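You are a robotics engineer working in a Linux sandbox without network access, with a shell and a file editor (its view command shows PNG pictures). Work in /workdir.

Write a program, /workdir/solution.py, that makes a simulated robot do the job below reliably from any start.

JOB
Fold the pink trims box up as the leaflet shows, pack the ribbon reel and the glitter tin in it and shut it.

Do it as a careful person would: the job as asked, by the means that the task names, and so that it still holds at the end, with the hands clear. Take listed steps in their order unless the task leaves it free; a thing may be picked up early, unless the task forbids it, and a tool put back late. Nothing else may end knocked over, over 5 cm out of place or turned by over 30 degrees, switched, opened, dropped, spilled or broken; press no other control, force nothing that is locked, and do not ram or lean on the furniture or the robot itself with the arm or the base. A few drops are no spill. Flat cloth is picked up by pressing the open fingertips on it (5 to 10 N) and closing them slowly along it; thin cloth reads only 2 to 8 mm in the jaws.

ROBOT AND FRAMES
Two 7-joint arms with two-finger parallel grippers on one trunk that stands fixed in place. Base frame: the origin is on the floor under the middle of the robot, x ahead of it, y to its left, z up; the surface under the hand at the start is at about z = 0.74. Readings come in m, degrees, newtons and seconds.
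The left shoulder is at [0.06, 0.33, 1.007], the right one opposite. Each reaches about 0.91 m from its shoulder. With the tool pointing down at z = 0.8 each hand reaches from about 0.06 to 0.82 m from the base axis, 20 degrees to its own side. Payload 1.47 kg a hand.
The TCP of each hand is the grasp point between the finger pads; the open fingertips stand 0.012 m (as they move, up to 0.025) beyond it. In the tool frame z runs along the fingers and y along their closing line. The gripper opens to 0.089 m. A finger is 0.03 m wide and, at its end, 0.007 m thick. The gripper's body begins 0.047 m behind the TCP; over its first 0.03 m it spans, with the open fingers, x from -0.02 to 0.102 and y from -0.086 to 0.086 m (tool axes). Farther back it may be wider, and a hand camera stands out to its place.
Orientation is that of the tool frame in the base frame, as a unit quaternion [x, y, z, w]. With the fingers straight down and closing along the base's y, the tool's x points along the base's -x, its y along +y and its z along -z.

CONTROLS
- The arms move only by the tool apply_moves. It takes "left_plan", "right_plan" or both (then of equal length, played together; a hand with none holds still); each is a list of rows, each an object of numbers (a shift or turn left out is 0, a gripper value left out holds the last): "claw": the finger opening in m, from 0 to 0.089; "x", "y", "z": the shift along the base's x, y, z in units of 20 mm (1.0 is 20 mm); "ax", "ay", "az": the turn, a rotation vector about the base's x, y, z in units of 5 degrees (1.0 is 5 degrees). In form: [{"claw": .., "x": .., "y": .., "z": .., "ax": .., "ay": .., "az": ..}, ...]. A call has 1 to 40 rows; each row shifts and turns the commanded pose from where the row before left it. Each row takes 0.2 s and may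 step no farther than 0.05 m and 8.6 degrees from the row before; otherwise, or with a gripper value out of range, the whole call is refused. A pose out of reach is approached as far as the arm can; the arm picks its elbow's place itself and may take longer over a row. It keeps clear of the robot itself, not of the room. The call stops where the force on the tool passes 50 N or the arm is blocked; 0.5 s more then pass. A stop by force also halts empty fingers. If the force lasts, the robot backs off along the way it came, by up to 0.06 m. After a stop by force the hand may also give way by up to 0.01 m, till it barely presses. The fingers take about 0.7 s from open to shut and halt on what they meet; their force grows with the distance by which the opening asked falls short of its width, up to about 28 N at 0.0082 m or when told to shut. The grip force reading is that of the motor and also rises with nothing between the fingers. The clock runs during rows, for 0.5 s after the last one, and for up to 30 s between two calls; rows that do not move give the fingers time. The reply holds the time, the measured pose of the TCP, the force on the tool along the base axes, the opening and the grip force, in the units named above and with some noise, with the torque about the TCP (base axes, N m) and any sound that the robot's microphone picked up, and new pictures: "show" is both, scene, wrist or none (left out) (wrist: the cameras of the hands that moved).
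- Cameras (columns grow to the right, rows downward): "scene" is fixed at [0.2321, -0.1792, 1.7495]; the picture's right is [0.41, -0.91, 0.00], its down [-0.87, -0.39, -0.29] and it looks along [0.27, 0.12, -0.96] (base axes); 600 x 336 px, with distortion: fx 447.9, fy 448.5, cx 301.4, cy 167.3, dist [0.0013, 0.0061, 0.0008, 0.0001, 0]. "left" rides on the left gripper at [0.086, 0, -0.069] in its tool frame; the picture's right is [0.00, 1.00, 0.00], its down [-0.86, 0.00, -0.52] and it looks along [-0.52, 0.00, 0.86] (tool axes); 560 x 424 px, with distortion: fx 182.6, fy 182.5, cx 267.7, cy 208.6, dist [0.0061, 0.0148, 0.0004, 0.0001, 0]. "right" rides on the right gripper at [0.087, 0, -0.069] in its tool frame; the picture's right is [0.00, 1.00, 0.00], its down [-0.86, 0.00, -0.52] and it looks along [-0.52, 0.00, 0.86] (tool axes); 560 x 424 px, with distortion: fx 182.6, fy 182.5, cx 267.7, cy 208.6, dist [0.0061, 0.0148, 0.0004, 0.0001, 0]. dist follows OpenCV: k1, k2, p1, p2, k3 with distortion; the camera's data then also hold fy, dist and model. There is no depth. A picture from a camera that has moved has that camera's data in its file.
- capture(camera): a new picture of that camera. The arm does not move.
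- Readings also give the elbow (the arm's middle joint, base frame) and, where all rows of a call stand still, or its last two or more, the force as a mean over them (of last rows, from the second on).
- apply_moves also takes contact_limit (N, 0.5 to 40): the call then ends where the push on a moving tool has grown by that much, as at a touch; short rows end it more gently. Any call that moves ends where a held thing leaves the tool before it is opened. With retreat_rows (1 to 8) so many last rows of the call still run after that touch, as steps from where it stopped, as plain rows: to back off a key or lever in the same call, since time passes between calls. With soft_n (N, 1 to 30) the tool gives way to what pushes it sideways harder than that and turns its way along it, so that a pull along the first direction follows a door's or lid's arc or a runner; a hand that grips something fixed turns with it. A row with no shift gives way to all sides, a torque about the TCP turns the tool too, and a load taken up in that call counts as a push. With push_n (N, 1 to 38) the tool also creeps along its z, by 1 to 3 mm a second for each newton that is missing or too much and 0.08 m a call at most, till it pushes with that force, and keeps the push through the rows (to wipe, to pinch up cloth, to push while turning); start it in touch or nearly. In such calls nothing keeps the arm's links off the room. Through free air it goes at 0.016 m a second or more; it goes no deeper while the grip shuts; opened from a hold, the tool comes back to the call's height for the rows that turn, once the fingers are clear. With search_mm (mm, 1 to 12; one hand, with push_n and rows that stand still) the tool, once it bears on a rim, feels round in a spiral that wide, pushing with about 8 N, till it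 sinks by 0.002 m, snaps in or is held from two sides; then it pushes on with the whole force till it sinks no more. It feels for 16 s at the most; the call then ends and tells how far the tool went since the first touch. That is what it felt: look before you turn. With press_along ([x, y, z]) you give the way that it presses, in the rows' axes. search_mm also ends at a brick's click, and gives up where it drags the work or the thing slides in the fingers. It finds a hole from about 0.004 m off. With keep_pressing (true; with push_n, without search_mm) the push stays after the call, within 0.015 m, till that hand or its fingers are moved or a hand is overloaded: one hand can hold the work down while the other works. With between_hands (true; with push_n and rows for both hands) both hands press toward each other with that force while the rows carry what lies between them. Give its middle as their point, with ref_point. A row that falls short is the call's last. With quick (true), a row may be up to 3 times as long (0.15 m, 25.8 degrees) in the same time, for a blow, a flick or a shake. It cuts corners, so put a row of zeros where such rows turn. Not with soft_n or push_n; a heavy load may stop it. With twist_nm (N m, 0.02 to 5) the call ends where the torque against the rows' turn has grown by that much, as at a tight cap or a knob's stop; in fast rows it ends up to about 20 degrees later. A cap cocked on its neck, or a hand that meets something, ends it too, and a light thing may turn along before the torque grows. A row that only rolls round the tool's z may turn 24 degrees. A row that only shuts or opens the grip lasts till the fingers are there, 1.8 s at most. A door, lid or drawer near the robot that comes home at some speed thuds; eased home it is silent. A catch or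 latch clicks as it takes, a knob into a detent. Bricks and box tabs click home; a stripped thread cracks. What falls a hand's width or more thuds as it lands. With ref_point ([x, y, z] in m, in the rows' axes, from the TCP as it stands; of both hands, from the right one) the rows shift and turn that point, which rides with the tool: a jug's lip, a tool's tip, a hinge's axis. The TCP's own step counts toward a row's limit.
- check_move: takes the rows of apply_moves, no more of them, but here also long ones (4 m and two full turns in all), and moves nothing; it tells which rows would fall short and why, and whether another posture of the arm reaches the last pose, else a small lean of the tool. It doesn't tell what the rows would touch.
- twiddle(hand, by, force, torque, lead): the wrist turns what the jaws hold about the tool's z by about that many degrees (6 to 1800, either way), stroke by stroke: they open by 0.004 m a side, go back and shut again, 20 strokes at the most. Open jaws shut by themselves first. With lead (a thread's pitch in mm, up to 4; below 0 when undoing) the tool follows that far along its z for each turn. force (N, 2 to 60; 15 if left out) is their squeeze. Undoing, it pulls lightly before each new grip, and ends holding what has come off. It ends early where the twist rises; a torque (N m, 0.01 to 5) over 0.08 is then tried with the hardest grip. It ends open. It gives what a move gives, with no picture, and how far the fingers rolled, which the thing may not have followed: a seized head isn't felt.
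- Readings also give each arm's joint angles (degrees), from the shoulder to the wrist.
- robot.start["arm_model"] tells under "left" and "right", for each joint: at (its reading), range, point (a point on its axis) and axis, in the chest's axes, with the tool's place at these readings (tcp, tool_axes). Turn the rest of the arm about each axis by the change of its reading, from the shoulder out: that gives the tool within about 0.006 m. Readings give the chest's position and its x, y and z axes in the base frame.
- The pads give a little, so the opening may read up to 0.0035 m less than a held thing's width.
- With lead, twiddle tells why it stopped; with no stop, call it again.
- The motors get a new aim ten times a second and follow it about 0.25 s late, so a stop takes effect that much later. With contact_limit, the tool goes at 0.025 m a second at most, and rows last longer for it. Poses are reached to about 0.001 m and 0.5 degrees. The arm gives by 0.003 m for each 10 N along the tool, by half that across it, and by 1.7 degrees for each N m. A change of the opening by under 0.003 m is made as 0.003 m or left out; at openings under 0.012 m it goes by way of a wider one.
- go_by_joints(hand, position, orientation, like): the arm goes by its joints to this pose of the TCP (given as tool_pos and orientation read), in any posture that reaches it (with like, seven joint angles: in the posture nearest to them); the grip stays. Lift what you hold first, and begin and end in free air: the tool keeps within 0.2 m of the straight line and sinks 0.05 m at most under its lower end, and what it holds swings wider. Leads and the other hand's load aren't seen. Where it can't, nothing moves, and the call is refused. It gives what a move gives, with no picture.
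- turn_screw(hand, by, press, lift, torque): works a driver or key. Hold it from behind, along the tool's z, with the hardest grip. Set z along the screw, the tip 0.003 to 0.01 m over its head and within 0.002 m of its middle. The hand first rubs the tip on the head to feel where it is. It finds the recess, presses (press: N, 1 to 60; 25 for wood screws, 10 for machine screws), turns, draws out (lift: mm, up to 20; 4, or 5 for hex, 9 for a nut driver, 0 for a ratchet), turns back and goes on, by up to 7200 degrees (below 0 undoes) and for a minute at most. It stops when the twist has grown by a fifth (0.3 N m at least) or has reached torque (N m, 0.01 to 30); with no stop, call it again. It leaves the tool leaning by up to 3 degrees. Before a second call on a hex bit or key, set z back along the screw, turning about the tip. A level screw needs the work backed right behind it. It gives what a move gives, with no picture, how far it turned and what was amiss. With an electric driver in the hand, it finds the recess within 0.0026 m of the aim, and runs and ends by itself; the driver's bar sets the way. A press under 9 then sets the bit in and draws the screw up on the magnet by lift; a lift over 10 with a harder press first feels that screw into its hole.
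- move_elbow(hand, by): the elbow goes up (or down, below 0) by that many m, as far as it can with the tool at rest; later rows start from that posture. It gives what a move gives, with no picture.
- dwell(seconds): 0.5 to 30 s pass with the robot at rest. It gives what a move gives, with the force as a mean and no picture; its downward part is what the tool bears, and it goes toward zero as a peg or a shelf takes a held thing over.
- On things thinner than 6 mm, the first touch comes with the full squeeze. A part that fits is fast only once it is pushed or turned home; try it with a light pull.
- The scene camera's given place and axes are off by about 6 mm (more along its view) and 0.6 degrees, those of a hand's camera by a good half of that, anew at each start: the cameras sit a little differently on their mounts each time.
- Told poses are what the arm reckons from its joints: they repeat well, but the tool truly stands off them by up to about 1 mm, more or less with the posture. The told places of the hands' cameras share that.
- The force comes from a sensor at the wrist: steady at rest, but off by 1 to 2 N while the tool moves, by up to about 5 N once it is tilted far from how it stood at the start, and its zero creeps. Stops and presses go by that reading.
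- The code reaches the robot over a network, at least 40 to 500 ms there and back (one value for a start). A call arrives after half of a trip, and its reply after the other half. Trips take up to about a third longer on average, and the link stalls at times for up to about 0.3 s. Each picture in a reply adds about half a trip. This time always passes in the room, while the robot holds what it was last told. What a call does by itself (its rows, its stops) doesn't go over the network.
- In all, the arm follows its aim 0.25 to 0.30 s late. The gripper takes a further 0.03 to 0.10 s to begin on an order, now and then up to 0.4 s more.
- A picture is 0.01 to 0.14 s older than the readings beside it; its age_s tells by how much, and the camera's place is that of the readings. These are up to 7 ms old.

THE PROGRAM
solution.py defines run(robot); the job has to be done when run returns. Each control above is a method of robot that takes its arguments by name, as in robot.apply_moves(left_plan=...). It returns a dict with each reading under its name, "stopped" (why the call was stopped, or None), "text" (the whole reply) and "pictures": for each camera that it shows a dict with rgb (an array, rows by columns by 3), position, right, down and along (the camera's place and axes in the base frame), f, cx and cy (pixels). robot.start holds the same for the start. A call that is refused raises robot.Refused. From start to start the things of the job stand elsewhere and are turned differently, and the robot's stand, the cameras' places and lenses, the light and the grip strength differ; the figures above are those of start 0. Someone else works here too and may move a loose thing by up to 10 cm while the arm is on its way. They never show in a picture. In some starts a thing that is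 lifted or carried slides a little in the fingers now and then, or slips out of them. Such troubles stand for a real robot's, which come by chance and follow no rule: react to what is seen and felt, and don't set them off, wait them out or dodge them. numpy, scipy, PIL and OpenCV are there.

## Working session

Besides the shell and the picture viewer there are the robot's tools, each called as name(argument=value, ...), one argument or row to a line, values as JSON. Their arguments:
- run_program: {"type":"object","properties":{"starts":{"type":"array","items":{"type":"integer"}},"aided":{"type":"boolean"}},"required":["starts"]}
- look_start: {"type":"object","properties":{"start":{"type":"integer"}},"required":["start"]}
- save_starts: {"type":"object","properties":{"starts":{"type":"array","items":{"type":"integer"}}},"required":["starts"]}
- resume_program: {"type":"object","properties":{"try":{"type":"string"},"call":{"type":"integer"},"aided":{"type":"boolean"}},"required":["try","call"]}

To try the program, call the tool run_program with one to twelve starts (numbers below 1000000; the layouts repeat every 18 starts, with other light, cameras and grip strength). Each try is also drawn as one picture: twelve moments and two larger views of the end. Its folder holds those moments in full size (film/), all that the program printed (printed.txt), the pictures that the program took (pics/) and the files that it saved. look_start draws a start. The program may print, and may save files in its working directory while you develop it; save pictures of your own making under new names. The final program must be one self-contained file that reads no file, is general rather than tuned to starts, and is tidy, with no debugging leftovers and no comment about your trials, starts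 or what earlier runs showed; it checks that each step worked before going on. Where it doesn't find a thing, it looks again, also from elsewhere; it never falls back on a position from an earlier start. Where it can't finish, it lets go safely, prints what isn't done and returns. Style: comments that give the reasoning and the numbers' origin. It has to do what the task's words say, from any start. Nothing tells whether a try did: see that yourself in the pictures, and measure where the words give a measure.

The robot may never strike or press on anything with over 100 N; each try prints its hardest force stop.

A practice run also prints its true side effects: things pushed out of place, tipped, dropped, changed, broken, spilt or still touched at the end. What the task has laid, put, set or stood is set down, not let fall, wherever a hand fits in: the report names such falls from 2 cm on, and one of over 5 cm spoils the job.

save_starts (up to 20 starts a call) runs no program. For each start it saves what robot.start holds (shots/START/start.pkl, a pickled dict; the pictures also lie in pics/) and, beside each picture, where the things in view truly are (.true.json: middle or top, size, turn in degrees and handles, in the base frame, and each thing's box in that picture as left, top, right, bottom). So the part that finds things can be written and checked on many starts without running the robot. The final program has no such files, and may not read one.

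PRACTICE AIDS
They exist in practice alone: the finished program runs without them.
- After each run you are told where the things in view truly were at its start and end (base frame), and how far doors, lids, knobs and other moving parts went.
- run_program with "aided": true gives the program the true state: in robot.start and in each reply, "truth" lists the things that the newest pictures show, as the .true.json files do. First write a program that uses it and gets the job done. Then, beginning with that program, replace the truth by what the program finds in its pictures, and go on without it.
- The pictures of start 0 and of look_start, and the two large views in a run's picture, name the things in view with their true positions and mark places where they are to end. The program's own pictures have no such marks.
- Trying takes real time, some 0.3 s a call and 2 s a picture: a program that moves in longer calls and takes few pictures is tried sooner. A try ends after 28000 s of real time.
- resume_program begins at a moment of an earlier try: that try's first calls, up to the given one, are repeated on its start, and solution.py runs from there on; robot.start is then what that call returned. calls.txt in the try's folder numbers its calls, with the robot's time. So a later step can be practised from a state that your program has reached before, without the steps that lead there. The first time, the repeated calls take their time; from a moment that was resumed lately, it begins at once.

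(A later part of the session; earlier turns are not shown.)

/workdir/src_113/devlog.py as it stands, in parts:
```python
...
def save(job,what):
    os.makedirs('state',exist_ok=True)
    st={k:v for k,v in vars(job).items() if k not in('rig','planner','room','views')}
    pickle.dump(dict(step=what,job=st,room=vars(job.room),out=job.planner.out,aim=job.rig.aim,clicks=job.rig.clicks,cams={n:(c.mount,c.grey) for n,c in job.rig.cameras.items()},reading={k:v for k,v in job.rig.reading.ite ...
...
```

```bash
cd /workdir && python - <<'EOF'
from PIL import Image,ImageDraw
import glob
def mont(run,lo,hi,out,n=20):
    fs=sorted(glob.glob(f'runs/{run}/pics/*.png'))
    fs=[f for f in fs if lo<=int(f.split('/')[-1][:3])<=hi]
    print([f.split('/')[-1] for f in fs])
    m=Image.new('RGB',(5*384,((min(n,len(fs))+4)//5)*290))
    for i,f in enumerate(fs[:n]):
        im=Image.open(f).convert('RGB')
        im=im.crop((130,40,470,297)).resize((384,290)) if 'scene' in f else im.resize((384,290))
        ImageDraw.Draw(im).text((3,3),f.split('/')[-1],fill='yellow'); m.paste(im,((i%5)*384,(i//5)*290))
    m.save(out)
mont('113_start532',215,999,'m.png')
mont('113_start534',365,999,'m2.png')
EOF
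sed -n 528,705p solution.py
```

```text
['226_scene.png', '229_right.png', '233_left.png', '243_scene.png', '246_left.png', '250_right.png', '256_left.png', '272_scene.png', '275_left.png', '279_right.png', '285_left.png', '302_scene.png', '305_left.png', '309_right.png', '314_left.png', '329_scene.png', '332_left.png', '336_right.png', '341_left.png', '356_scene.png', '359_left.png', '363_right.png', '368_left.png', '383_scene.png', '386_left.png', '390_right.png', '395_left.png', '410_scene.png', '413_left.png']
['369_right.png', '384_scene.png', '386_right.png', '390_left.png', '394_left.png', '399_scene.png', '401_right.png', '404_right.png', '408_right.png', '413_scene.png', '416_right.png', '420_left.png', '424_left.png', '429_scene.png', '431_right.png', '435_left.png', '439_right.png', '444_scene.png', '447_right.png', '450_left.png', '454_left.png', '459_scene.png', '461_right.png', '465_left.png', '469_right.png', '474_scene.png', '477_right.png']
                np.vstack([rectangle(x - m, y - m, 30, BOARD_TOP) for m in (5, 16)]),
                np.vstack([rectangle(x + m, y + m, 40) for m in (7, 18)]),
                np.arange(200, 860, 16), np.arange(-600, 560, 16), np.arange(0, 180, 18))


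def disc_colour(view, box, angles):
    """The reel's purple, the tin's gold rim (blue -0.55, where wood has -0.3), its cream label, or
    glare. Before the card, anything that is not pink will do: the reel's underside is plain."""
    pale = np.maximum(ramp(view.blue, -0.03, -0.09), ramp(view.light, 0.2, 0.35)) * ramp(view.red, 0.15, 0.09)
    card = view.spread(covered(view, view.coarse, box, angles))
    return np.maximum.reduce([ramp(view.blue, 0.06, 0.2), ramp(view.blue, -0.34, -0.46), pale, card * (1 - view.pink)])


def centred(view, spot, z):
    """A disc's side draws the colour search off by some mm. Its top is a pattern of circles,
    so the true middle is where rings round it differ most from their neighbours."""
    spots = spot + np.array(list(product(range(-12, 13), range(-12, 13), [0])))
    pixels = view.project(spots[:, None, None] + np.array([ring(radius, z, 24) for radius in range(12, 31, 2)]))
    means = np.dstack([view.read(image, pixels).mean(2) for image in (view.red, view.blue, view.light)])
    return spots[((means[:, 2:] - means[:, :-2]) ** 2).sum((1, 2)).argmax()]


def find_discs(view, box, angles, floor, allowed, least=0.62):
    """The middles of up to two discs that lie at the height `floor`, at places that pass the
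    test `allowed`. The bluer one, which is the reel, comes first."""
    top = np.vstack([ring(radius, floor + DISC_HEIGHT, count) for radius, count in ((21, 16), (15, 8), (8, 4))])
    around = np.vstack([ring(radius, floor + DISC_HEIGHT / 2) for radius in (33, 39)])
    colour, spots = disc_colour(view, box, angles), []

    def free(points):
        # More than 45 degrees from straight down, the picture shows the room beyond the table.
        below = np.linalg.norm(points - view.eye() * [1, 1, 0], axis=1) < view.eye()[2]
        return below & allowed(points) & (gaps(points[:, None], 0, spots) > DISC_WIDTH - 8)

    for _ in range(2):
        place, score = hunt([view], lambda _: colour, top, around,
                            np.arange(180, 860, 8), np.arange(-600, 560, 8), [0], free)
        if score > least:
            spots.append(centred(view, place.to_room([0, 0, 0]), floor + DISC_HEIGHT))
    return sorted(spots, key=lambda spot: -view.read(view.blue, view.project(top + spot)).mean())


# ---------------------------------------------------------------------------------------
# Measuring the box: its model's outline is fitted to the edges between pink and not pink.

def rim_points(spacing=7):
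    """Points along the panels' rims: panel, place on the flat blank, and way along the rim."""
    numbers, points, ways = [], [], []
    for number, panel in enumerate(PANELS.values()):
        corners = np.column_stack([panel.outline, np.zeros(len(panel.outline))])
        sense = np.sign(np.cross(corners, np.roll(corners, -1, 0))[:, 2].sum())
        for a, b in zip(corners, np.roll(corners, -1, 0)):
            count = int(np.linalg.norm(b - a) / spacing)
            for part in (np.arange(count) + 0.5) / max(count, 1):
                numbers.append(number)
                points.append(a + (b - a) * part)
                ways.append(sense * unit(b - a))
    return np.array(numbers), np.array(points), np.array(ways)


RIM_PANELS, RIM_POINTS, RIM_WAYS = rim_points()


def folded(points, panels, place, angles):
    """Points of the flat blank, each on the panel with the given index, in the room."""
    R, shift = map(np.array, zip(*fold(angles).values()))
    return place.to_room(np.einsum("nij,...nj->...ni", R[panels], points) + shift[panels])


def outline_edges(view, place, angles, reach):
    """The rim points that should lie on the outline, and how far from each, within `reach`
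    pixels along the normal, the outline really is (NaN where there is none)."""
    probes = RIM_POINTS + np.array([0 * RIM_WAYS, CARD * Z + 0 * RIM_WAYS, RIM_WAYS, np.cross(Z, RIM_WAYS)])
    probes = folded(probes, RIM_PANELS, place, angles)
    lower, upper, ahead, inward = view.project(probes)
    normals = (ahead - lower)[:, ::-1] * [1, -1]
    normals /= np.linalg.norm(normals, axis=1, keepdims=True) + 1e-9
    normals *= np.where(((inward - lower) * normals).sum(1) > 0, -1, 1)[:, None]
    top = ((probes[1] - probes[0]) * (view.eye() - probes[0])).sum(1) > 0  # which face is seen
    pixels = np.where(top[:, None], upper, lower)

    def across(distances, chosen):
        return pixels[chosen, None] + np.array(distances)[:, None] * normals[chosen, None]

    chosen = np.flatnonzero(view.read(view.free, across([-reach - 2, 0, reach + 2], slice(None))).all(1))
    chosen = chosen[(covered(view, across([-4, -2, 2, 4], chosen), place, angles) == [1, 1, 0, 0]).all(1)]
    misses = np.zeros(0)
    if len(chosen):
        distances = np.arange(-reach - 3, reach + 3.1, 0.5)
        profiles = cv2.remap(view.pink, across(distances, chosen).astype(np.float32), None, cv2.INTER_LINEAR)
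        windows = np.lib.stride_tricks.sliding_window_view(profiles, 13, axis=1)
        drops = windows[..., :4].mean(-1) - windows[..., -4:].mean(-1)
        rows, best = np.arange(len(chosen)), (drops + 0.2 * (windows[..., 4] - windows[..., 8])).argmax(1)
        # The area under the profile tells where the step lies, to a fraction of a pixel.
        window, drop = windows[rows, best], drops[rows, best]
        share = (window[:, 2:-2].mean(1) - window[:, -4:].mean(1)) / np.maximum(drop, 0.1)
        misses = np.where(drop > 0.45, distances[best + 6] + 4.5 * (share - 0.5), np.nan)
    points = RIM_POINTS[chosen] + np.outer(top[chosen], CARD * Z)
    return points, RIM_PANELS[chosen], normals[chosen], misses


def fit_box(views, place, angles, cameras=(), reaches=(12, 9, 6, 4, 3, 3)):
    """Refine the box's place, the angles of its raised panels and the mounts of `cameras`.
    Also tells what share of the expected outline was found."""
    names = [name for name, angle in angles.items() if angle]
    start = np.concatenate([place, [angles[name] for name in names], *[0 * c.mount for c in cameras]])
    locked = ROLLED if is_rolled(angles) else {}
    doubt = np.concatenate([[20, 20, 8], [1.0 if name in locked else 5.0 for name in names],
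                            *[camera.doubt for camera in cameras]])
    values = np.concatenate([start[:3 + len(names)], *[camera.mount for camera in cameras]])

    def unpack(values):
        for camera, mount in zip(cameras, values[3 + len(names):].reshape(-1, 6)):
            camera.mount = mount
        return Place(*values[:3]), dict(zip(names, values[3:]))

    for reach in reaches:
        edges = [outline_edges(view, *unpack(values), reach) for view in views]
        misses = np.concatenate([edge[3] for edge in edges])

        def positions(values):
            state = unpack(values)
            return np.concatenate([(view.project(folded(points, panels, *state)) * normals).sum(1)
                                   for view, (points, panels, normals, _) in zip(views, edges)])

        found, now = np.isfinite(misses), positions(values)
        slopes = np.column_stack([(positions(values + 0.01 * nudge) - now)[found] / 0.01
                                  for nudge in np.eye(len(values))])
        step = np.zeros(len(values))
        for _ in range(6):
            # Neighbouring edge points err alike, so each counts as good to 1.5 pixels only.
            weights = 1 / 1.5 ** 2 / (1 + ((misses[found] - slopes @ step) / (0.25 * reach)) ** 2)
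            step = np.linalg.solve(slopes.T * weights @ slopes + np.diag(doubt ** -2),
                                   slopes.T * weights @ misses[found] + (start - values) / doubt ** 2)
        values = values + step
    return *unpack(values), ((np.abs(misses[found] - slopes @ step) < 1.5).sum() + 3) / (len(misses) + 4)


def likeliest(views, place, angles, states):
    """Of several ways in which some panels may stand, the one whose silhouette matches best.
    The first is the one expected, and wins where the pictures cannot tell."""
    if len(states) == 1:
        return states[0]
    scores = np.zeros(len(states))
    names = [name for name, frames in zip(PANELS, zip(*(fold({**angles, **state}).values() for state in states)))
             if any(not np.allclose(R, frames[0][0]) for R, _ in frames)]
    moving = np.isin(RIM_PANELS, [list(PANELS).index(name) for name in names])
    swept = np.vstack([folded(RIM_POINTS[moving], RIM_PANELS[moving], place, {**angles, **state}) for state in states])
    for view in views:
        corners = np.clip(view.project(swept), 0, view.camera.size)
        pixels = np.array(list(product(*map(np.arange, corners.min(0), corners.max(0), (2, 2))))).reshape(-1, 2)
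        evidence = view.read(view.free, pixels) * (2 * view.read(view.pink, pixels) - 1)
        scores += [evidence @ covered(view, pixels, place, {**angles, **state}) for state in states]
    scores[0] += 5
    return states[scores.argmax()]


def recognise(views, place, angles, states):
    """Which of several states the box is in, and its fit. A wrong guess at the folds pulls the
    fit aside, so guess and fit are improved in turn; a state that fits badly is ruled out."""
    tried, state = [], states[0]
    while len(tried) < 6:
        place, fitted, share = fit_box(views, place, {**angles, **state})
        tried.append((state, place, fitted, share))
        states = [each for each in states if each is not state or share > 0.8]
        if not states:
            break
        state = likeliest(views, place, angles, states)
        for result in tried:
            if result[0] is state:
                return result
    return max(tried, key=lambda result: result[3])


# ---------------------------------------------------------------------------------------
# Moving the hands.

ROW_KEYS = ("x", "y", "z", "ax", "ay", "az")
```

View /workdir/m.png

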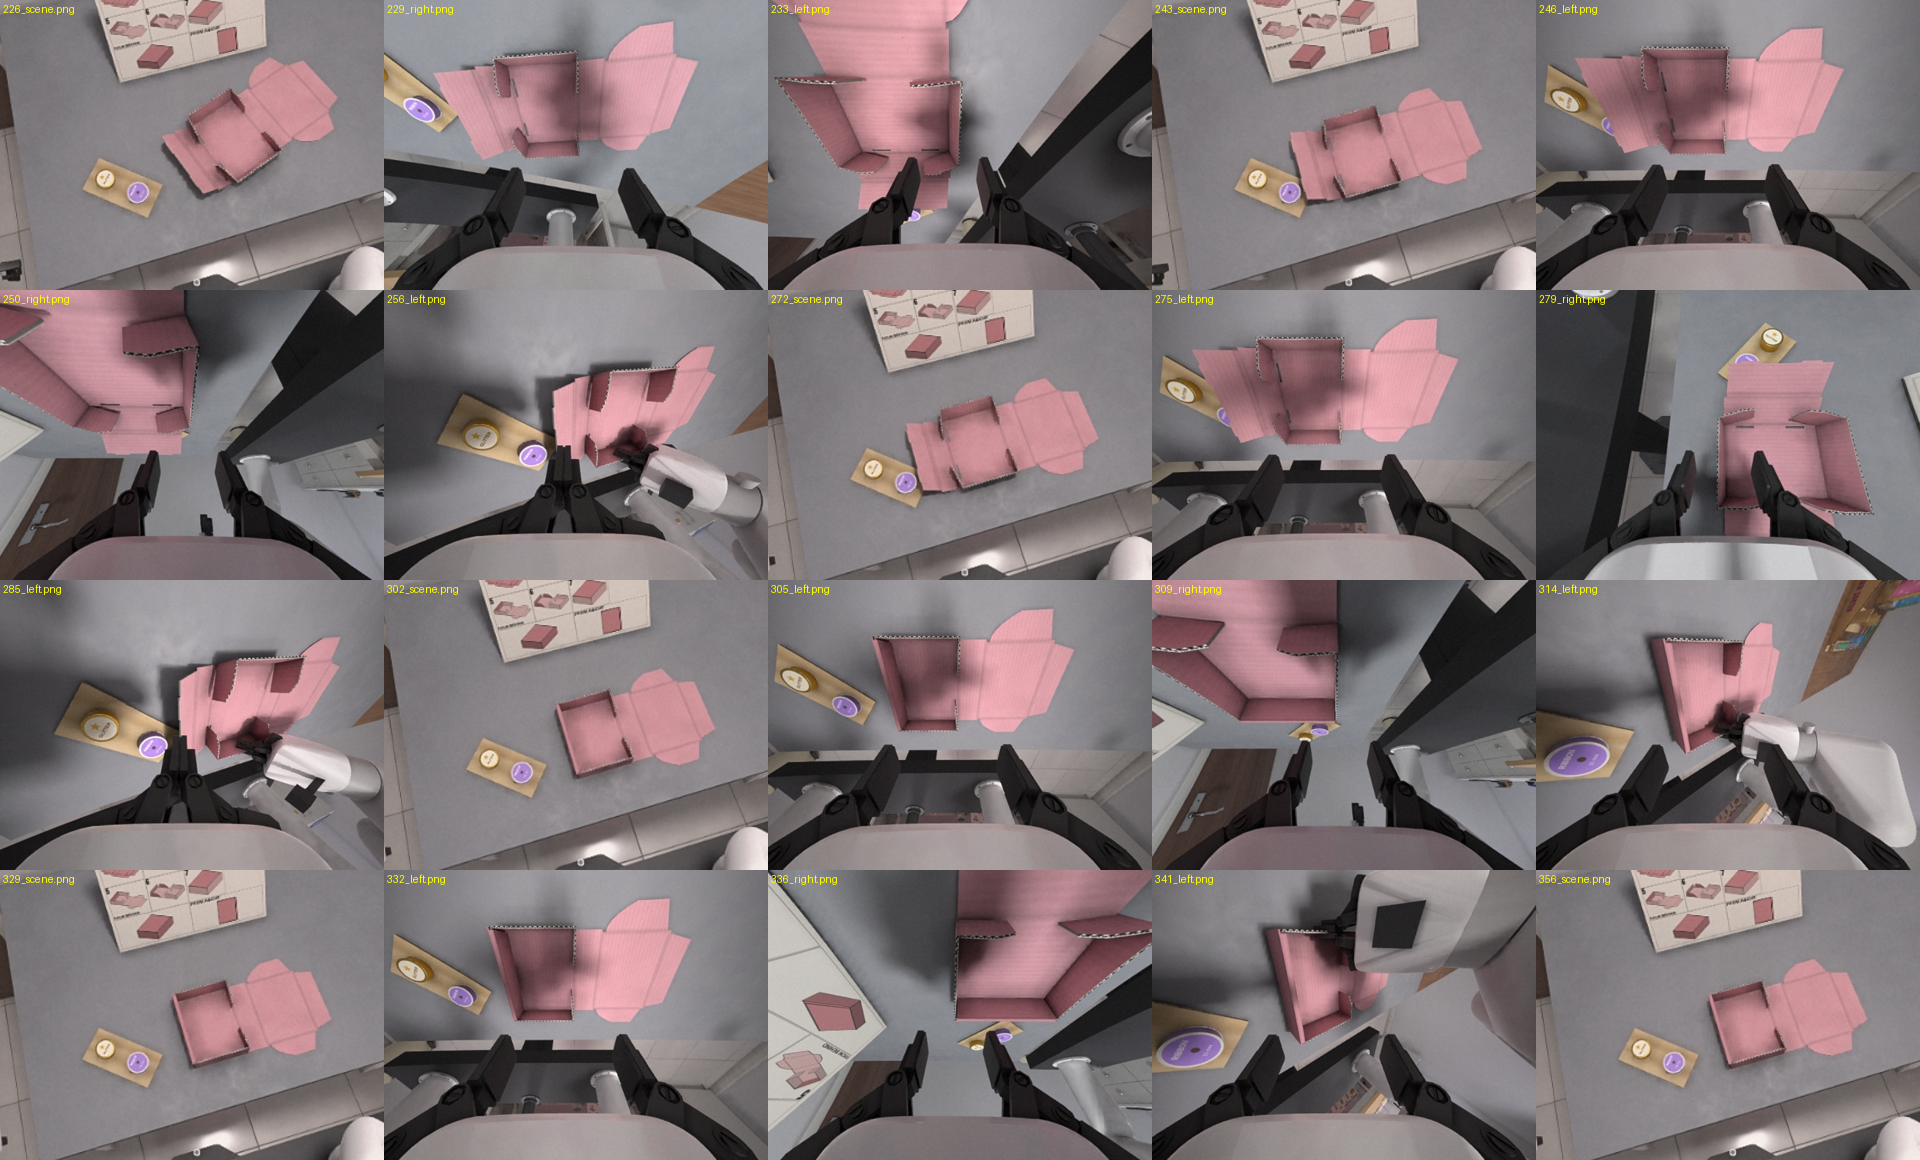

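View /workdir/m2.png

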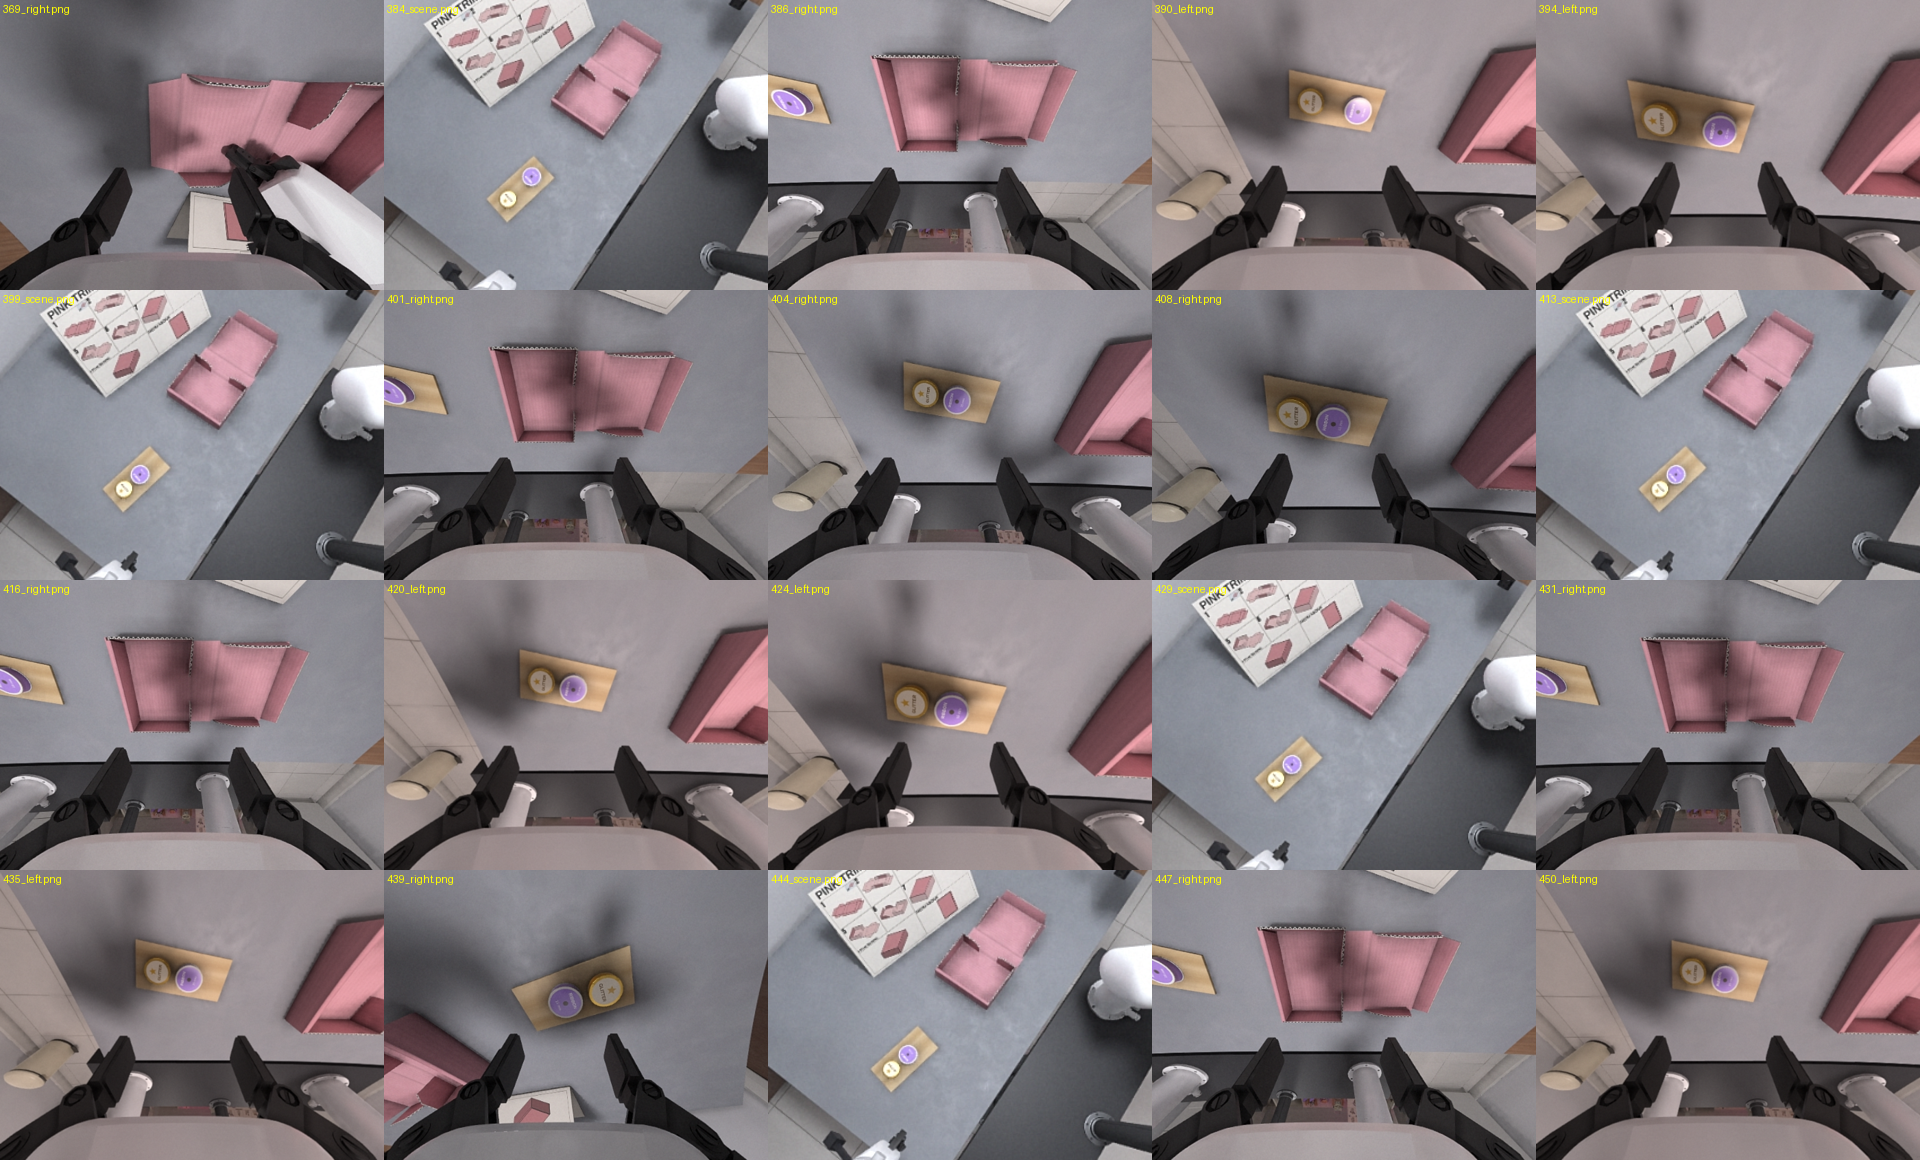

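```bash
cd /workdir; ls; wc -l src/*.py; cat src/g_job.py
```

```text
__pycache__
m.png
m2.png
mont.py
old
ops.py
pics
runs
shots
solution.py
src
src_062
src_066
src_075
src_077
src_093
src_102
src_113
start0
tmp
vis.py
xl.py
   197 src/a_geom.py
   108 src/b_arm.py
   404 src/b_sight.py
   152 src/c_rig.py
   158 src/d_plan.py
   107 src/devlog.py
   210 src/e_moves.py
   333 src/f_bench.py
   400 src/g_job.py
  2069 total
from f_bench import *

# ---------------------------------------------------------------------------------------
# The leaflet's steps. A crease springs back by about half of the most that it was bent; by
# 42% if it is kept there for 5 s, and by 40% after 20 s. So panels are bent too far and kept so.

WALL_MIDDLE = -68 * V  # of the rolled front wall
CREASED = {"front wall": 50, "wall top": 56, "inner wall": 38}
SHUT = {"back wall": 88, "lid": 90, "lid flap": 90, "left lid wing": 90, "right lid wing": 90,
        "left back ear": 90, "right back ear": 90}


def lever(edge, points):
    """A handicap for holding where the push on an edge would turn the box about the hold."""
    return 0.1 * np.abs(np.cross(points - edge.hinge, edge.out)[:, 2])


def edge_options(hinges, out, length, peak, extra=lambda edge: [], alone=0):
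    """The ways of lifting an edge at one of several places."""
    along = np.cross(Z, out)
    edges = [Edge(np.array(hinge), out, length, a * along, c * along)
             for hinge, a, c in product(hinges, (1, -1), (1, -1))]
    return [Option([edge.beside(-5, 0), *edge.under(5, 0)[:2], raised(edge.carrying(45), 70),
                    *map(edge.carrying, np.linspace(30, peak, 3)), *extra(edge)], edge, 0, alone)
            for edge in edges]


class Job(Bench):
    def expect(self, name, hoped):
        self.outcomes = [{name: angle} for angle in (hoped, *range(0, hoped - 10, 10))]

    def lift(self, hand, edge, now, peak, load, overhang=0):
        """Get a finger under an edge that stands at the angle `now`, and carry it up to `peak`.
        Raised card may lean out over the edge by `overhang`."""
        first = np.degrees(np.arcsin(15 / edge.length))
        if now > first:
            start = edge.carrying(now)
            start = start._replace(p=start.p + 20 * edge.out)
            self.go(hand, [self.hover(start), start, *edge.arc(now, peak)])
            return
        self.go(hand, [edge.beside(-8 - overhang, 55)])
        if self.go(hand, [edge.beside(-8 - overhang, 8), edge.beside(-8, 8)], contact_limit=6):
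            raise Miss("the finger met something on its way down")
        # The arm's reckoning is good to 1 mm, a third of the card, so the table is felt for.
        free = self.rig.force(hand)
        for z in (0.3, -0.4, -1.1, -1.8):
            self.go(hand, [edge.beside(-6, z)])
            touch = (self.rig.force(hand) - free)[2]
            if touch > 0.8:
                z += (touch - 0.5) / 3.3  # the arm gives 1 mm for 3.3 N along the tool
                break
        else:
            z = -0.5  # this edge lies beyond the table's
        depth = usual = 1.5 + load / 1.6  # and 1 mm for 1.6 N across it
        for _ in range(5):
            self.go(hand, [edge.beside(depth, z)])
            push = (self.rig.force(hand) - free) @ self.box.R @ edge.out
            if push > load - 1.2:
                break
            depth += (load - push) / 1.6
        else:
            raise Miss("the finger found no edge to lift")
        # An edge that is felt much farther in than it was seen tells where the box really is.
        error = max(0, depth - usual - 2)
        SAY('felt %.1f' % (depth - usual))  #DEV
        self.box = Place(*self.box.to_room(-error * edge.out)[:2], self.box.yaw)
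        self.go(hand, edge.under(depth - error, z) + edge.arc(first, peak))

    def ease_off(self, hand, edge, peak, last):
        """Let a panel back slowly, for a sudden release undoes some of the crease."""
        self.go(hand, [edge.carrying(angle, 2) for angle in np.arange(peak - 12, last - 12, -12)])

    def fold_side(self, side):
        name, out = named(side) + " side", side * U
        holds = self.presses([(-side * u, v, CARD) for u in (0, 30) for v in (-40, 0, 40)], [{name: 90}, {name: 130}])
        hinges = [SIDE_HINGE * out + v * V for v in (-25, 25)]
        hand, edge = self.set_up(edge_options(hinges, out, SIDE_EDGE - SIDE_HINGE, 130), holds, lever)
        self.expect(name, 77)
        self.lift(hand, edge, self.angle(name), 130, 5.5)  # beyond 135 degrees the ears jam
        self.rig.wait(12)
        self.ease_off(hand, edge, 130, 60)

    def fold_a_side(self):
        """The first side is the one nearer to the robot, unless that keeps failing."""
        self.fold_side(np.sign(cos(self.box.yaw)) * (1 if self.attempt % 3 == 2 else -1))

    def fold_ear(self, side, end):
        """Front ears must stay short of 90 degrees, to leave room for the inner wall. Back ears
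        must reach it, or they stand out over the back wall and wedge it down."""
        name = f"{named(side)} {'back' if end > 0 else 'front'} ear"
        peak = 164 if end > 0 else 142
        holds = self.pinches([side], [(-end * v, 28) for v in (15, 30)], -end * V, (20, 32, 44))
        leans = [(U, 0), *((heading(angle), 20) for angle in range(0, 360, 45))]
        works = [Option([ear_way(side, end, R, angle) for angle in (-25, 60, peak)], R, 0.4 * tilt)
                 for (toward, tilt), camera in product(leans, range(0, 360, 45))
                 for R in [lean(toward, tilt) @ upright(heading(camera))]]
        hand, R = self.set_up(works, holds)
        self.expect(name, round(0.57 * peak))
        self.go(hand, [ear_way(side, end, R, angle) for angle in np.linspace(-25, peak, 11)])
        self.rig.wait(4)
        self.go(hand, [ear_way(side, end, R, angle) for angle in np.linspace(peak - 15, 60, 6)])

    def braces(self):
        """Holds that stand a side upright, so that the front wall stops against it."""
        return self.pinches((1, -1), [(0, 26), (18, 26)], V, (20, 32, 44), [{"front wall": 90}])

    def raise_front_wall(self):
        hinges = [u * U - WALL_HINGE * V for u in (-15, 15)]
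        hand, edge = self.set_up(edge_options(hinges, -V, FRONT_EDGE - WALL_HINGE, 90), self.braces(), lever)
        self.expect("front wall", 40)
        self.lift(hand, edge, self.angle("front wall"), 90, 4)
        self.ease_off(hand, edge, 90, 30)

    def roll_inner_wall(self):
        """Over the last 20 degrees the tabs scrape along the base, which takes 20 N. That would
        push the box out of the other hand's hold, so the jaws squeeze the two walls together."""
        opening = roof_ways if wall_bend(self.angles) > 70 else creasing_ways
        # The path keeps 3 mm to the front: too far back, the finger slips off the inner wall's edge.
        works = [Option(ways[::3], (ways, camera, slant), 0.3 * abs(slant[1]) + 0.05 * abs(slant[0]))
                 for camera, slant in product((U, -U), product((-35, 0, 35), (-12, 0, 12)))
                 for ways in [aside(opening(camera, self.angles) + closing_ways(camera), *slant, v=-3)]]
        hand, (ways, camera, slant) = self.set_up(works, self.braces())
        self.outcomes = [ROLLED, *({"front wall": wall, "wall top": top, "inner wall": inner} for wall in (35, 50, 65)
                                   for top, inner in ((0, 0), (25, 8), (54, 15), (54, 38), (12, 60)))]
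        if Dev.offset is not None:  #DEV
            self.box = Place(*tplace(Dev.new).to_room(Dev.offset)[:2], tplace(Dev.new).yaw); SAY('OFFSET', Dev.offset)  #DEV
        if Dev.slow:  #DEV
            for way in ways:  #DEV
                self.go(hand, [way], show="wrist")  #DEV
            ways = ways[-1:]  #DEV
        self.go(hand, ways[:-4], show="wrist")
        if self.go(hand, ways[-4:], contact_limit=20, show="wrist"):
            raise Miss("the fingers landed on the wall")
        self.squeeze_home(hand, camera, slant)

    def squeeze_home(self, hand, camera, slant=(0, 0)):
        """Squeeze the walls together, afresh if friction stalls them. Then go up and press on
        the wall's top; the tabs click home at about 8 N."""
        for tries_left in (3, 2, 1, 0):
            self.go(hand, aside([astride(camera, 27), astride(camera, 0, 4)], *slant))
            self.rig.shift(hand, 0, 0, rows=6, show="wrist")
            width = self.rig.pose(hand).width
            if width < 3 * CARD + 4:
                break
            if width > 30 or not tries_left:  # that wide, the inner wall butts against the pad
                self.rig.shift(hand, 0, 70)
                raise Miss("the inner wall did not come home")
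            self.go(hand, aside([astride(camera, 35, 4)], *slant))
        *over, down = aside([tips_at(WALL_MIDDLE + z * Z, upright(camera), width, 3)
                             for z, width in ((8, 30), (80, 30), (80, 0), (64, 0), (42, 0))], *slant)
        self.go(hand, over)
        self.go(hand, [down], contact_limit=14, show="wrist")

    def seat_tabs(self):
        """Only for tabs that did not click when the wall was rolled over."""
        def over(camera):
            return tips_at(WALL_MIDDLE + 10 * Z, upright(camera), 44)

        hand, camera = self.set_up([Option([over(camera)], camera) for camera in (U, -U)])
        self.outcomes = [ROLLED, CREASED]
        if self.go(hand, [over(camera)], contact_limit=5):
            raise Miss("the fingers met the wall on their way down")
        self.squeeze_home(hand, camera)

    def fold_on_lid(self, name, hinges, length, points, peak, extra=lambda edge: []):
        """Lift a panel of the lid, which is pressed down meanwhile or it would come up too."""
        holds = self.presses(points, [{name: angle} for angle in (90, 130, 170)])
        hand, edge = self.set_up(edge_options(hinges, PANELS[name].out, length, peak, extra), holds, lever, 25)
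        self.expect(name, 77)
        self.lift(hand, edge, self.angle(name), peak, 6.5)
        return hand, edge

    def fold_wing(self, side):
        """A wing that leans out at all would land on top of the side, so it is bent right over."""
        name = named(side) + " lid wing"
        hand, edge = self.fold_on_lid(
            name, [side * WING_HINGE * U + 208 * V], WING_EDGE - WING_HINGE,
            [(-side * u, v, CARD) for u in (15, 40) for v in (160, 190, 220)], 120,
            lambda edge: [edge.changing_over()[1], edge.pressing(174, 5)])
        self.expect(name, 95)
        self.ease_off(hand, edge, 120, 50)
        self.go(hand, edge.changing_over())
        self.go(hand, [*(edge.pressing(angle, 15) for angle in (60, 85, 110, 135)), edge.pressing(148),
                       edge.pressing(161, 5), edge.pressing(174, 5), raised(edge.pressing(174, 5), -3)])
        self.rig.wait(2.5)
        self.go(hand, [edge.pressing(angle) for angle in (150, 130, 110, 95, 80, 65)])

    def fold_flap(self):
        """The flap is left leaning out: only its friction on the front wall keeps the lid shut."""
        hand, edge = self.fold_on_lid("lid flap", [FLAP_HINGE * V], FLAP_EDGE - FLAP_HINGE,
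                                      [(u, v, CARD) for u in (-25, 0, 25) for v in (150, 175)], 130)
        self.rig.wait(10)
        self.ease_off(hand, edge, 130, 60)

    # -- packing

    def in_box(self, points):
        return (np.abs(self.box.from_room(points)[:, :2]) < [SIDE_HINGE - 15, WALL_HINGE - 15]).all(1)

    def contents(self):
        """Where the last survey shows things inside the box: those that were set down there, and
        those that were not and so have fallen in. One that stands on its edge scores only half."""
        if not self.views:  #DEV
            self.survey()  #DEV
        spots = find_discs(self.views[-1], self.box, self.angles, CARD, self.in_box, 0.35)
        FOUND_DISCS('packed', spots, self.views[-1:])  #DEV
        spots = self.box.from_room(np.reshape(spots, (-1, 3)))
        set_down = gaps(spots[:, None], 0, self.stowed) < 20
        return spots[set_down], spots[~set_down]

    def floor_at(self, spot):
        """The height of what a thing lies on at a spot."""
        if (np.abs(self.board.from_room(spot)[:2]) < np.add(BOARD_HALF, 20)).all():
            return BOARD_TOP
        return CARD if chart_at(self.box.from_room(spot)) else 0

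    def outside(self, views):
        """The next thing to be packed, and how many there are left."""
        spots = find_discs(views[-1], self.box, self.angles, BOARD_TOP, lambda points: ~self.in_box(points))
        FOUND_DISCS('loose', spots, views[-1:])  #DEV
        return spots and spots[0], len(spots)

    def pack(self, name):
        """A thing that has fallen into the box is taken up again and set down properly, unless
        the fingers keep failing to get round it there."""
        packed, fallen = self.contents()
        if len(fallen) and self.attempt > 3:
            self.stowed.append(fallen[0])
        elif len(fallen):
            self.stow(name, self.box.to_room(fallen[0]), np.vstack([packed, fallen[1:]]), DISC_WIDTH + 16)
        else:
            spot = self.seek(name, self.outside, 1, [self.look_at(self.board, [U, -U], 260)])
            self.note_board(self.board, 0)
            self.stow(name, spot, packed, DISC_WIDTH + 26)

    def stow(self, name, spot, others, wide):
        """Take a thing from a spot in the room and set it down in the box, beside the `others`."""
        def gripping(point, R, width):
            """The fingertips come to 3 mm above the thing's foot as they close on it."""
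            return tips_at(point + 3 * Z, R, DISC_WIDTH)._replace(width=width)

        floor = self.floor_at(spot)
        source = self.box.from_room(spot + floor * Z)
        # The far half is filled first, so that nothing is carried over what lies in the box already.
        goals = np.array([(np.copysign(1, source[0]) * u, 2, CARD) for u in (-36, 36, -56, 56)])
        goal = goals[np.minimum(gaps(goals[:, None], 0, others), DISC_WIDTH + 12).argmax()]
        tight, loose = DISC_WIDTH - 11, DISC_WIDTH + 14
        solid = np.vstack([self.raised_card([]), *(ring(DISC_WIDTH / 2, DISC_HEIGHT) + each for each in others)])
        options = []
        for R in map(upright, map(heading, range(0, 360, 30))):
            take, put = gripping(source, R, wide), gripping(goal, R, loose)
            gap = gaps(hand_balls(*zip(take[:3], put[:3])), HAND_RADII, solid).min()
            # In the box there is most room for fingers that close from front to back.
            options.append(Option([take, self.hover(put), put], R, 8 * abs(R[1, 0]) + max(0, 10 - 3 * gap)))
        work = self.plan(options, movable=False).work
        self.planner.withdraw(self.top())
        self.planner.enter(self.box, work)
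        hand, R = work.hand, work.option.detail
        view = self.rig.view(hand)
        spots = find_discs(view, self.box, self.angles, floor,
                           lambda points: np.linalg.norm(points - spot, axis=1) < 20)
        FOUND_DISCS('close', spots, [view])  #DEV
        if spots:
            source = self.box.from_room(spots[0] + floor * Z)
        elif self.attempt % 2 == 0:  # seen there a second time, it is only hidden from here
            raise Miss(f"the {name} is not where it was")

        self.go(hand, [raised(gripping(source, R, wide), WALL_HEIGHT)])
        if self.go(hand, [gripping(source, R, wide)], contact_limit=5):
            raise Miss("the fingers met something on their way down")
        self.rig.shift(hand, 0, tight)
        if abs(self.rig.pose(hand).width - DISC_WIDTH) > 6:
            self.rig.shift(hand, 0, wide)
            raise Miss(f"the fingers did not close on the {name}")
        # The thing may slide in the grip, by 15 mm before it would be out. Until the box has been
        # seen under it, the place for it is where it came from.
        self.carrying = hand, self.box.carry(raised(gripping(source, R, tight), 16))
        self.go(hand, [raised(gripping(point, R, tight), 16 + WALL_HEIGHT - point[2]) for point in (source, goal)],
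                holding=True)
        self.glance(hand)
        self.carrying = hand, self.box.carry(raised(gripping(goal, R, tight), 16))
        self.put_down()
        self.stowed.append(goal)

    # -- shutting

    def lid_slope(self):
        return self.angle("back wall") + self.angle("lid")

    def expect_lid(self):
        self.outcomes = [SHUT, *({**SHUT, "back wall": wall, "lid": lid} for wall, lid in ((85, 84), (82, 80))),
                         *({"back wall": wall, "lid": lid, "lid flap": flap} for flap in (77, 40)
                           for wall, lid in product(range(0, 80, 12), (0, 18, 36, 54)))]

    def tuck_lid(self):
        """Swing the lid over and tuck its flap in behind the front wall."""
        wall, lid = self.angle("back wall"), self.angle("lid")
        holds = self.pinches((1, -1), [(-18, 32)], -V, (44, 49), [{"back wall": 90, "lid": a} for a in (0, 25, 40)])
        works = edge_options([WALL_HINGE * V], V, FLAP_HINGE + CARD / 2 - WALL_HINGE, 90, lambda edge: [
            swing_way(edge.camera, 90, 40), tuck_way(edge.camera, 46, 60), tuck_way(edge.camera, 46),
            tuck_way(edge.camera, 73), *(lid_way(edge.camera, angle, 112, 25) for angle in (80, 93))], alone=3)
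        hand, edge = self.set_up(works, holds)
        camera, holder = edge.camera, other(hand)
        if Dev.offset is not None:  #DEV
            self.box = Place(*tplace(Dev.new).to_room(Dev.offset)[:2], tplace(Dev.new).yaw); SAY('OFFSET', Dev.offset)  #DEV
        self.expect_lid()
        if wall > 25:
            ways = [swing_way(camera, angle, lid) for angle in np.linspace(wall, 90, 5)]
            start = ways[0]._replace(p=ways[0].p + 35 * V)
            self.go(hand, [self.hover(start), start, *ways])
        else:
            self.lift(hand, edge, wall + 0.7 * lid, 90, 4, overhang=6 + 45 * cos(self.angle("lid flap")))
        self.go(hand, [swing_way(camera, 90, angle) for angle in (15, 30, 38, 46) if angle > lid - 5], show="wrist")
        views, lifted = [self.rig.view(name) for name in ("scene", hand)], {"back wall": 90, "lid": 46}
        if likeliest(views, self.box, self.angles, [lifted, {"back wall": 10, "lid": 10}]) != lifted:
            raise Miss("the lid did not come up")
        if Dev.offset2 is not None:  #DEV
            self.box = Place(*tplace(Dev.new).to_room(Dev.offset2)[:2], tplace(Dev.new).yaw); SAY('OFFSET', Dev.offset2)  #DEV
        SAY('lid up', LAST['scores'] - LAST['scores'][0])  #DEV
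        self.go(hand, [lid_way(camera, 46, radius, tilt) for radius, tilt in ((107, 0), (101, -14))], show="wrist")
        self.go(hand, [tuck_way(camera, 46, flap) for flap in (50, 65, 80, 95, 112, 130)], show="wrist")

        # From here on the holding hand would be in the lid's way.
        self.rig.shift(holder, 0, 24)
        self.pinching = None
        self.rig.shift(holder, -70 * self.rig.pose(holder).R[:, 2])
        self.rig.strive(holder, self.box.R @ [0, -120, 40])
        self.planner.withdraw(100, keep=hand)

        flap = 138 + 5 * min(self.attempt, 2)  # no more than needed, for it costs the flap's spring
        self.go(hand, [tuck_way(camera, angle, flap - 4) for angle in (52, 58)], show="wrist")
        if self.go(hand, [tuck_way(camera, angle, flap) for angle in (64, 69, 73, 77)], contact_limit=7, show="wrist"):
            raise Miss("the flap or a wing landed on a wall")
        # Above 70 degrees the freed flap would spring onto the wall's top. So the rear pad keeps
        # the lid down while the hand turns upright about it and opens, a little with each row.
        self.go(hand, [lid_way(camera, 79, 101, tilt, width, 1) for tilt, width in (
            (36, 28), (28, 31), (20, 35), (12, 41), (12, 50), (12, 60), (12, 70), (12, 80), (12, OPEN))], show="wrist")
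        return hand, camera

    def shut_lid(self):
        """The box has no catch: only the flap's friction holds the lid against the spring of
        its two creases. That spring fades while they are kept bent, so the lid is held down."""
        # Back ears that stand out would keep the back wall down, so a new attempt folds them afresh.
        if self.attempt % 2 and self.angle("back wall") < 25:
            for side in (1, -1):
                self.fold_ear(side, 1)
                self.survey()
        if self.lid_slope() < 160:
            hand, camera = self.tuck_lid()
        else:
            hand, camera = self.set_up([Option([lid_way(camera, angle, 112, 25) for angle in (66, 92)], camera)
                                        for camera in (U, -U)], movable=False)
            self.expect_lid()
            self.go(hand, [lid_way(camera, angle, 112, 25) for angle in (66, 73)])
        if self.go(hand, [lid_way(camera, angle, 112, 25) for angle in (81, 84, 87)], contact_limit=12, show="wrist"):
            raise Miss("the lid met something on its way down")
        self.go(hand, [lid_way(camera, angle, 112, 25) for angle in (90, 93)], show="wrist")
        self.rig.wait(75)
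        self.go(hand, [lid_way(camera, angle, 112, 25, rows=6) for angle in range(90, 79, -2)], show="wrist")

    def steps(self):
        """The steps in the leaflet's order: what each is, how to see that it is done, how to do it."""
        def up(name, least):
            return lambda: self.angle(name) >= least

        sides = [(side, named(side)) for side in (1, -1)]
        steps = [("find the box", lambda: self.box, self.look_round),
                 ("fold up a side", self.raised_sides, self.fold_a_side)]
        steps += [(f"fold up the {word} side", up(f"{word} side", 60), partial(self.fold_side, side))
                  for side, word in sides]
        steps += [(f"fold in the {word} {which} ear", up(f"{word} {which} ear", 60), partial(self.fold_ear, side, end))
                  for (side, word), (end, which) in product(sides, ((-1, "front"), (1, "back")))]
        steps += [("raise the front wall", up("front wall", 25), self.raise_front_wall),
                  ("roll the inner wall over", lambda: is_rolled(self.angles), self.roll_inner_wall),
                  ("press the tabs into their slots", lambda: self.rig.clicks >= 2, self.seat_tabs)]
        steps += [(f"fold up the {word} lid wing", up(f"{word} lid wing", 85), partial(self.fold_wing, side))
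                  for side, word in sides]
        steps += [("fold up the lid flap", up("lid flap", 60), self.fold_flap)]
        steps += [("pack the ribbon reel", lambda: len(self.contents()[0]) > 0, partial(self.pack, "ribbon reel")),
                  ("pack the glitter tin", lambda: len(self.contents()[0]) > 1, partial(self.pack, "glitter tin"))]
        return steps + [("shut the lid", lambda: self.lid_slope() > 172.5, self.shut_lid)]


def run(robot):
    job = Job(robot)
    job = make(Job, robot)  #DEV
    steps = job.steps()
    steps = steps[Dev.first(steps):]  #DEV
    try:
        while steps:
            job.until(*steps[0])
            steps.pop(0)
        print("The box is folded, packed and shut.")
    except (GiveUp, robot.Refused) as reason:
        print(f"Stopped: {reason}. Not done: {'; '.join(what for what, _, _ in steps)}.")
    try:
        job.let_go()
    except (Miss, robot.Refused) as reason:
        print(f"The hands could not be sent away: {reason}.")
    END(job)  #DEV
```

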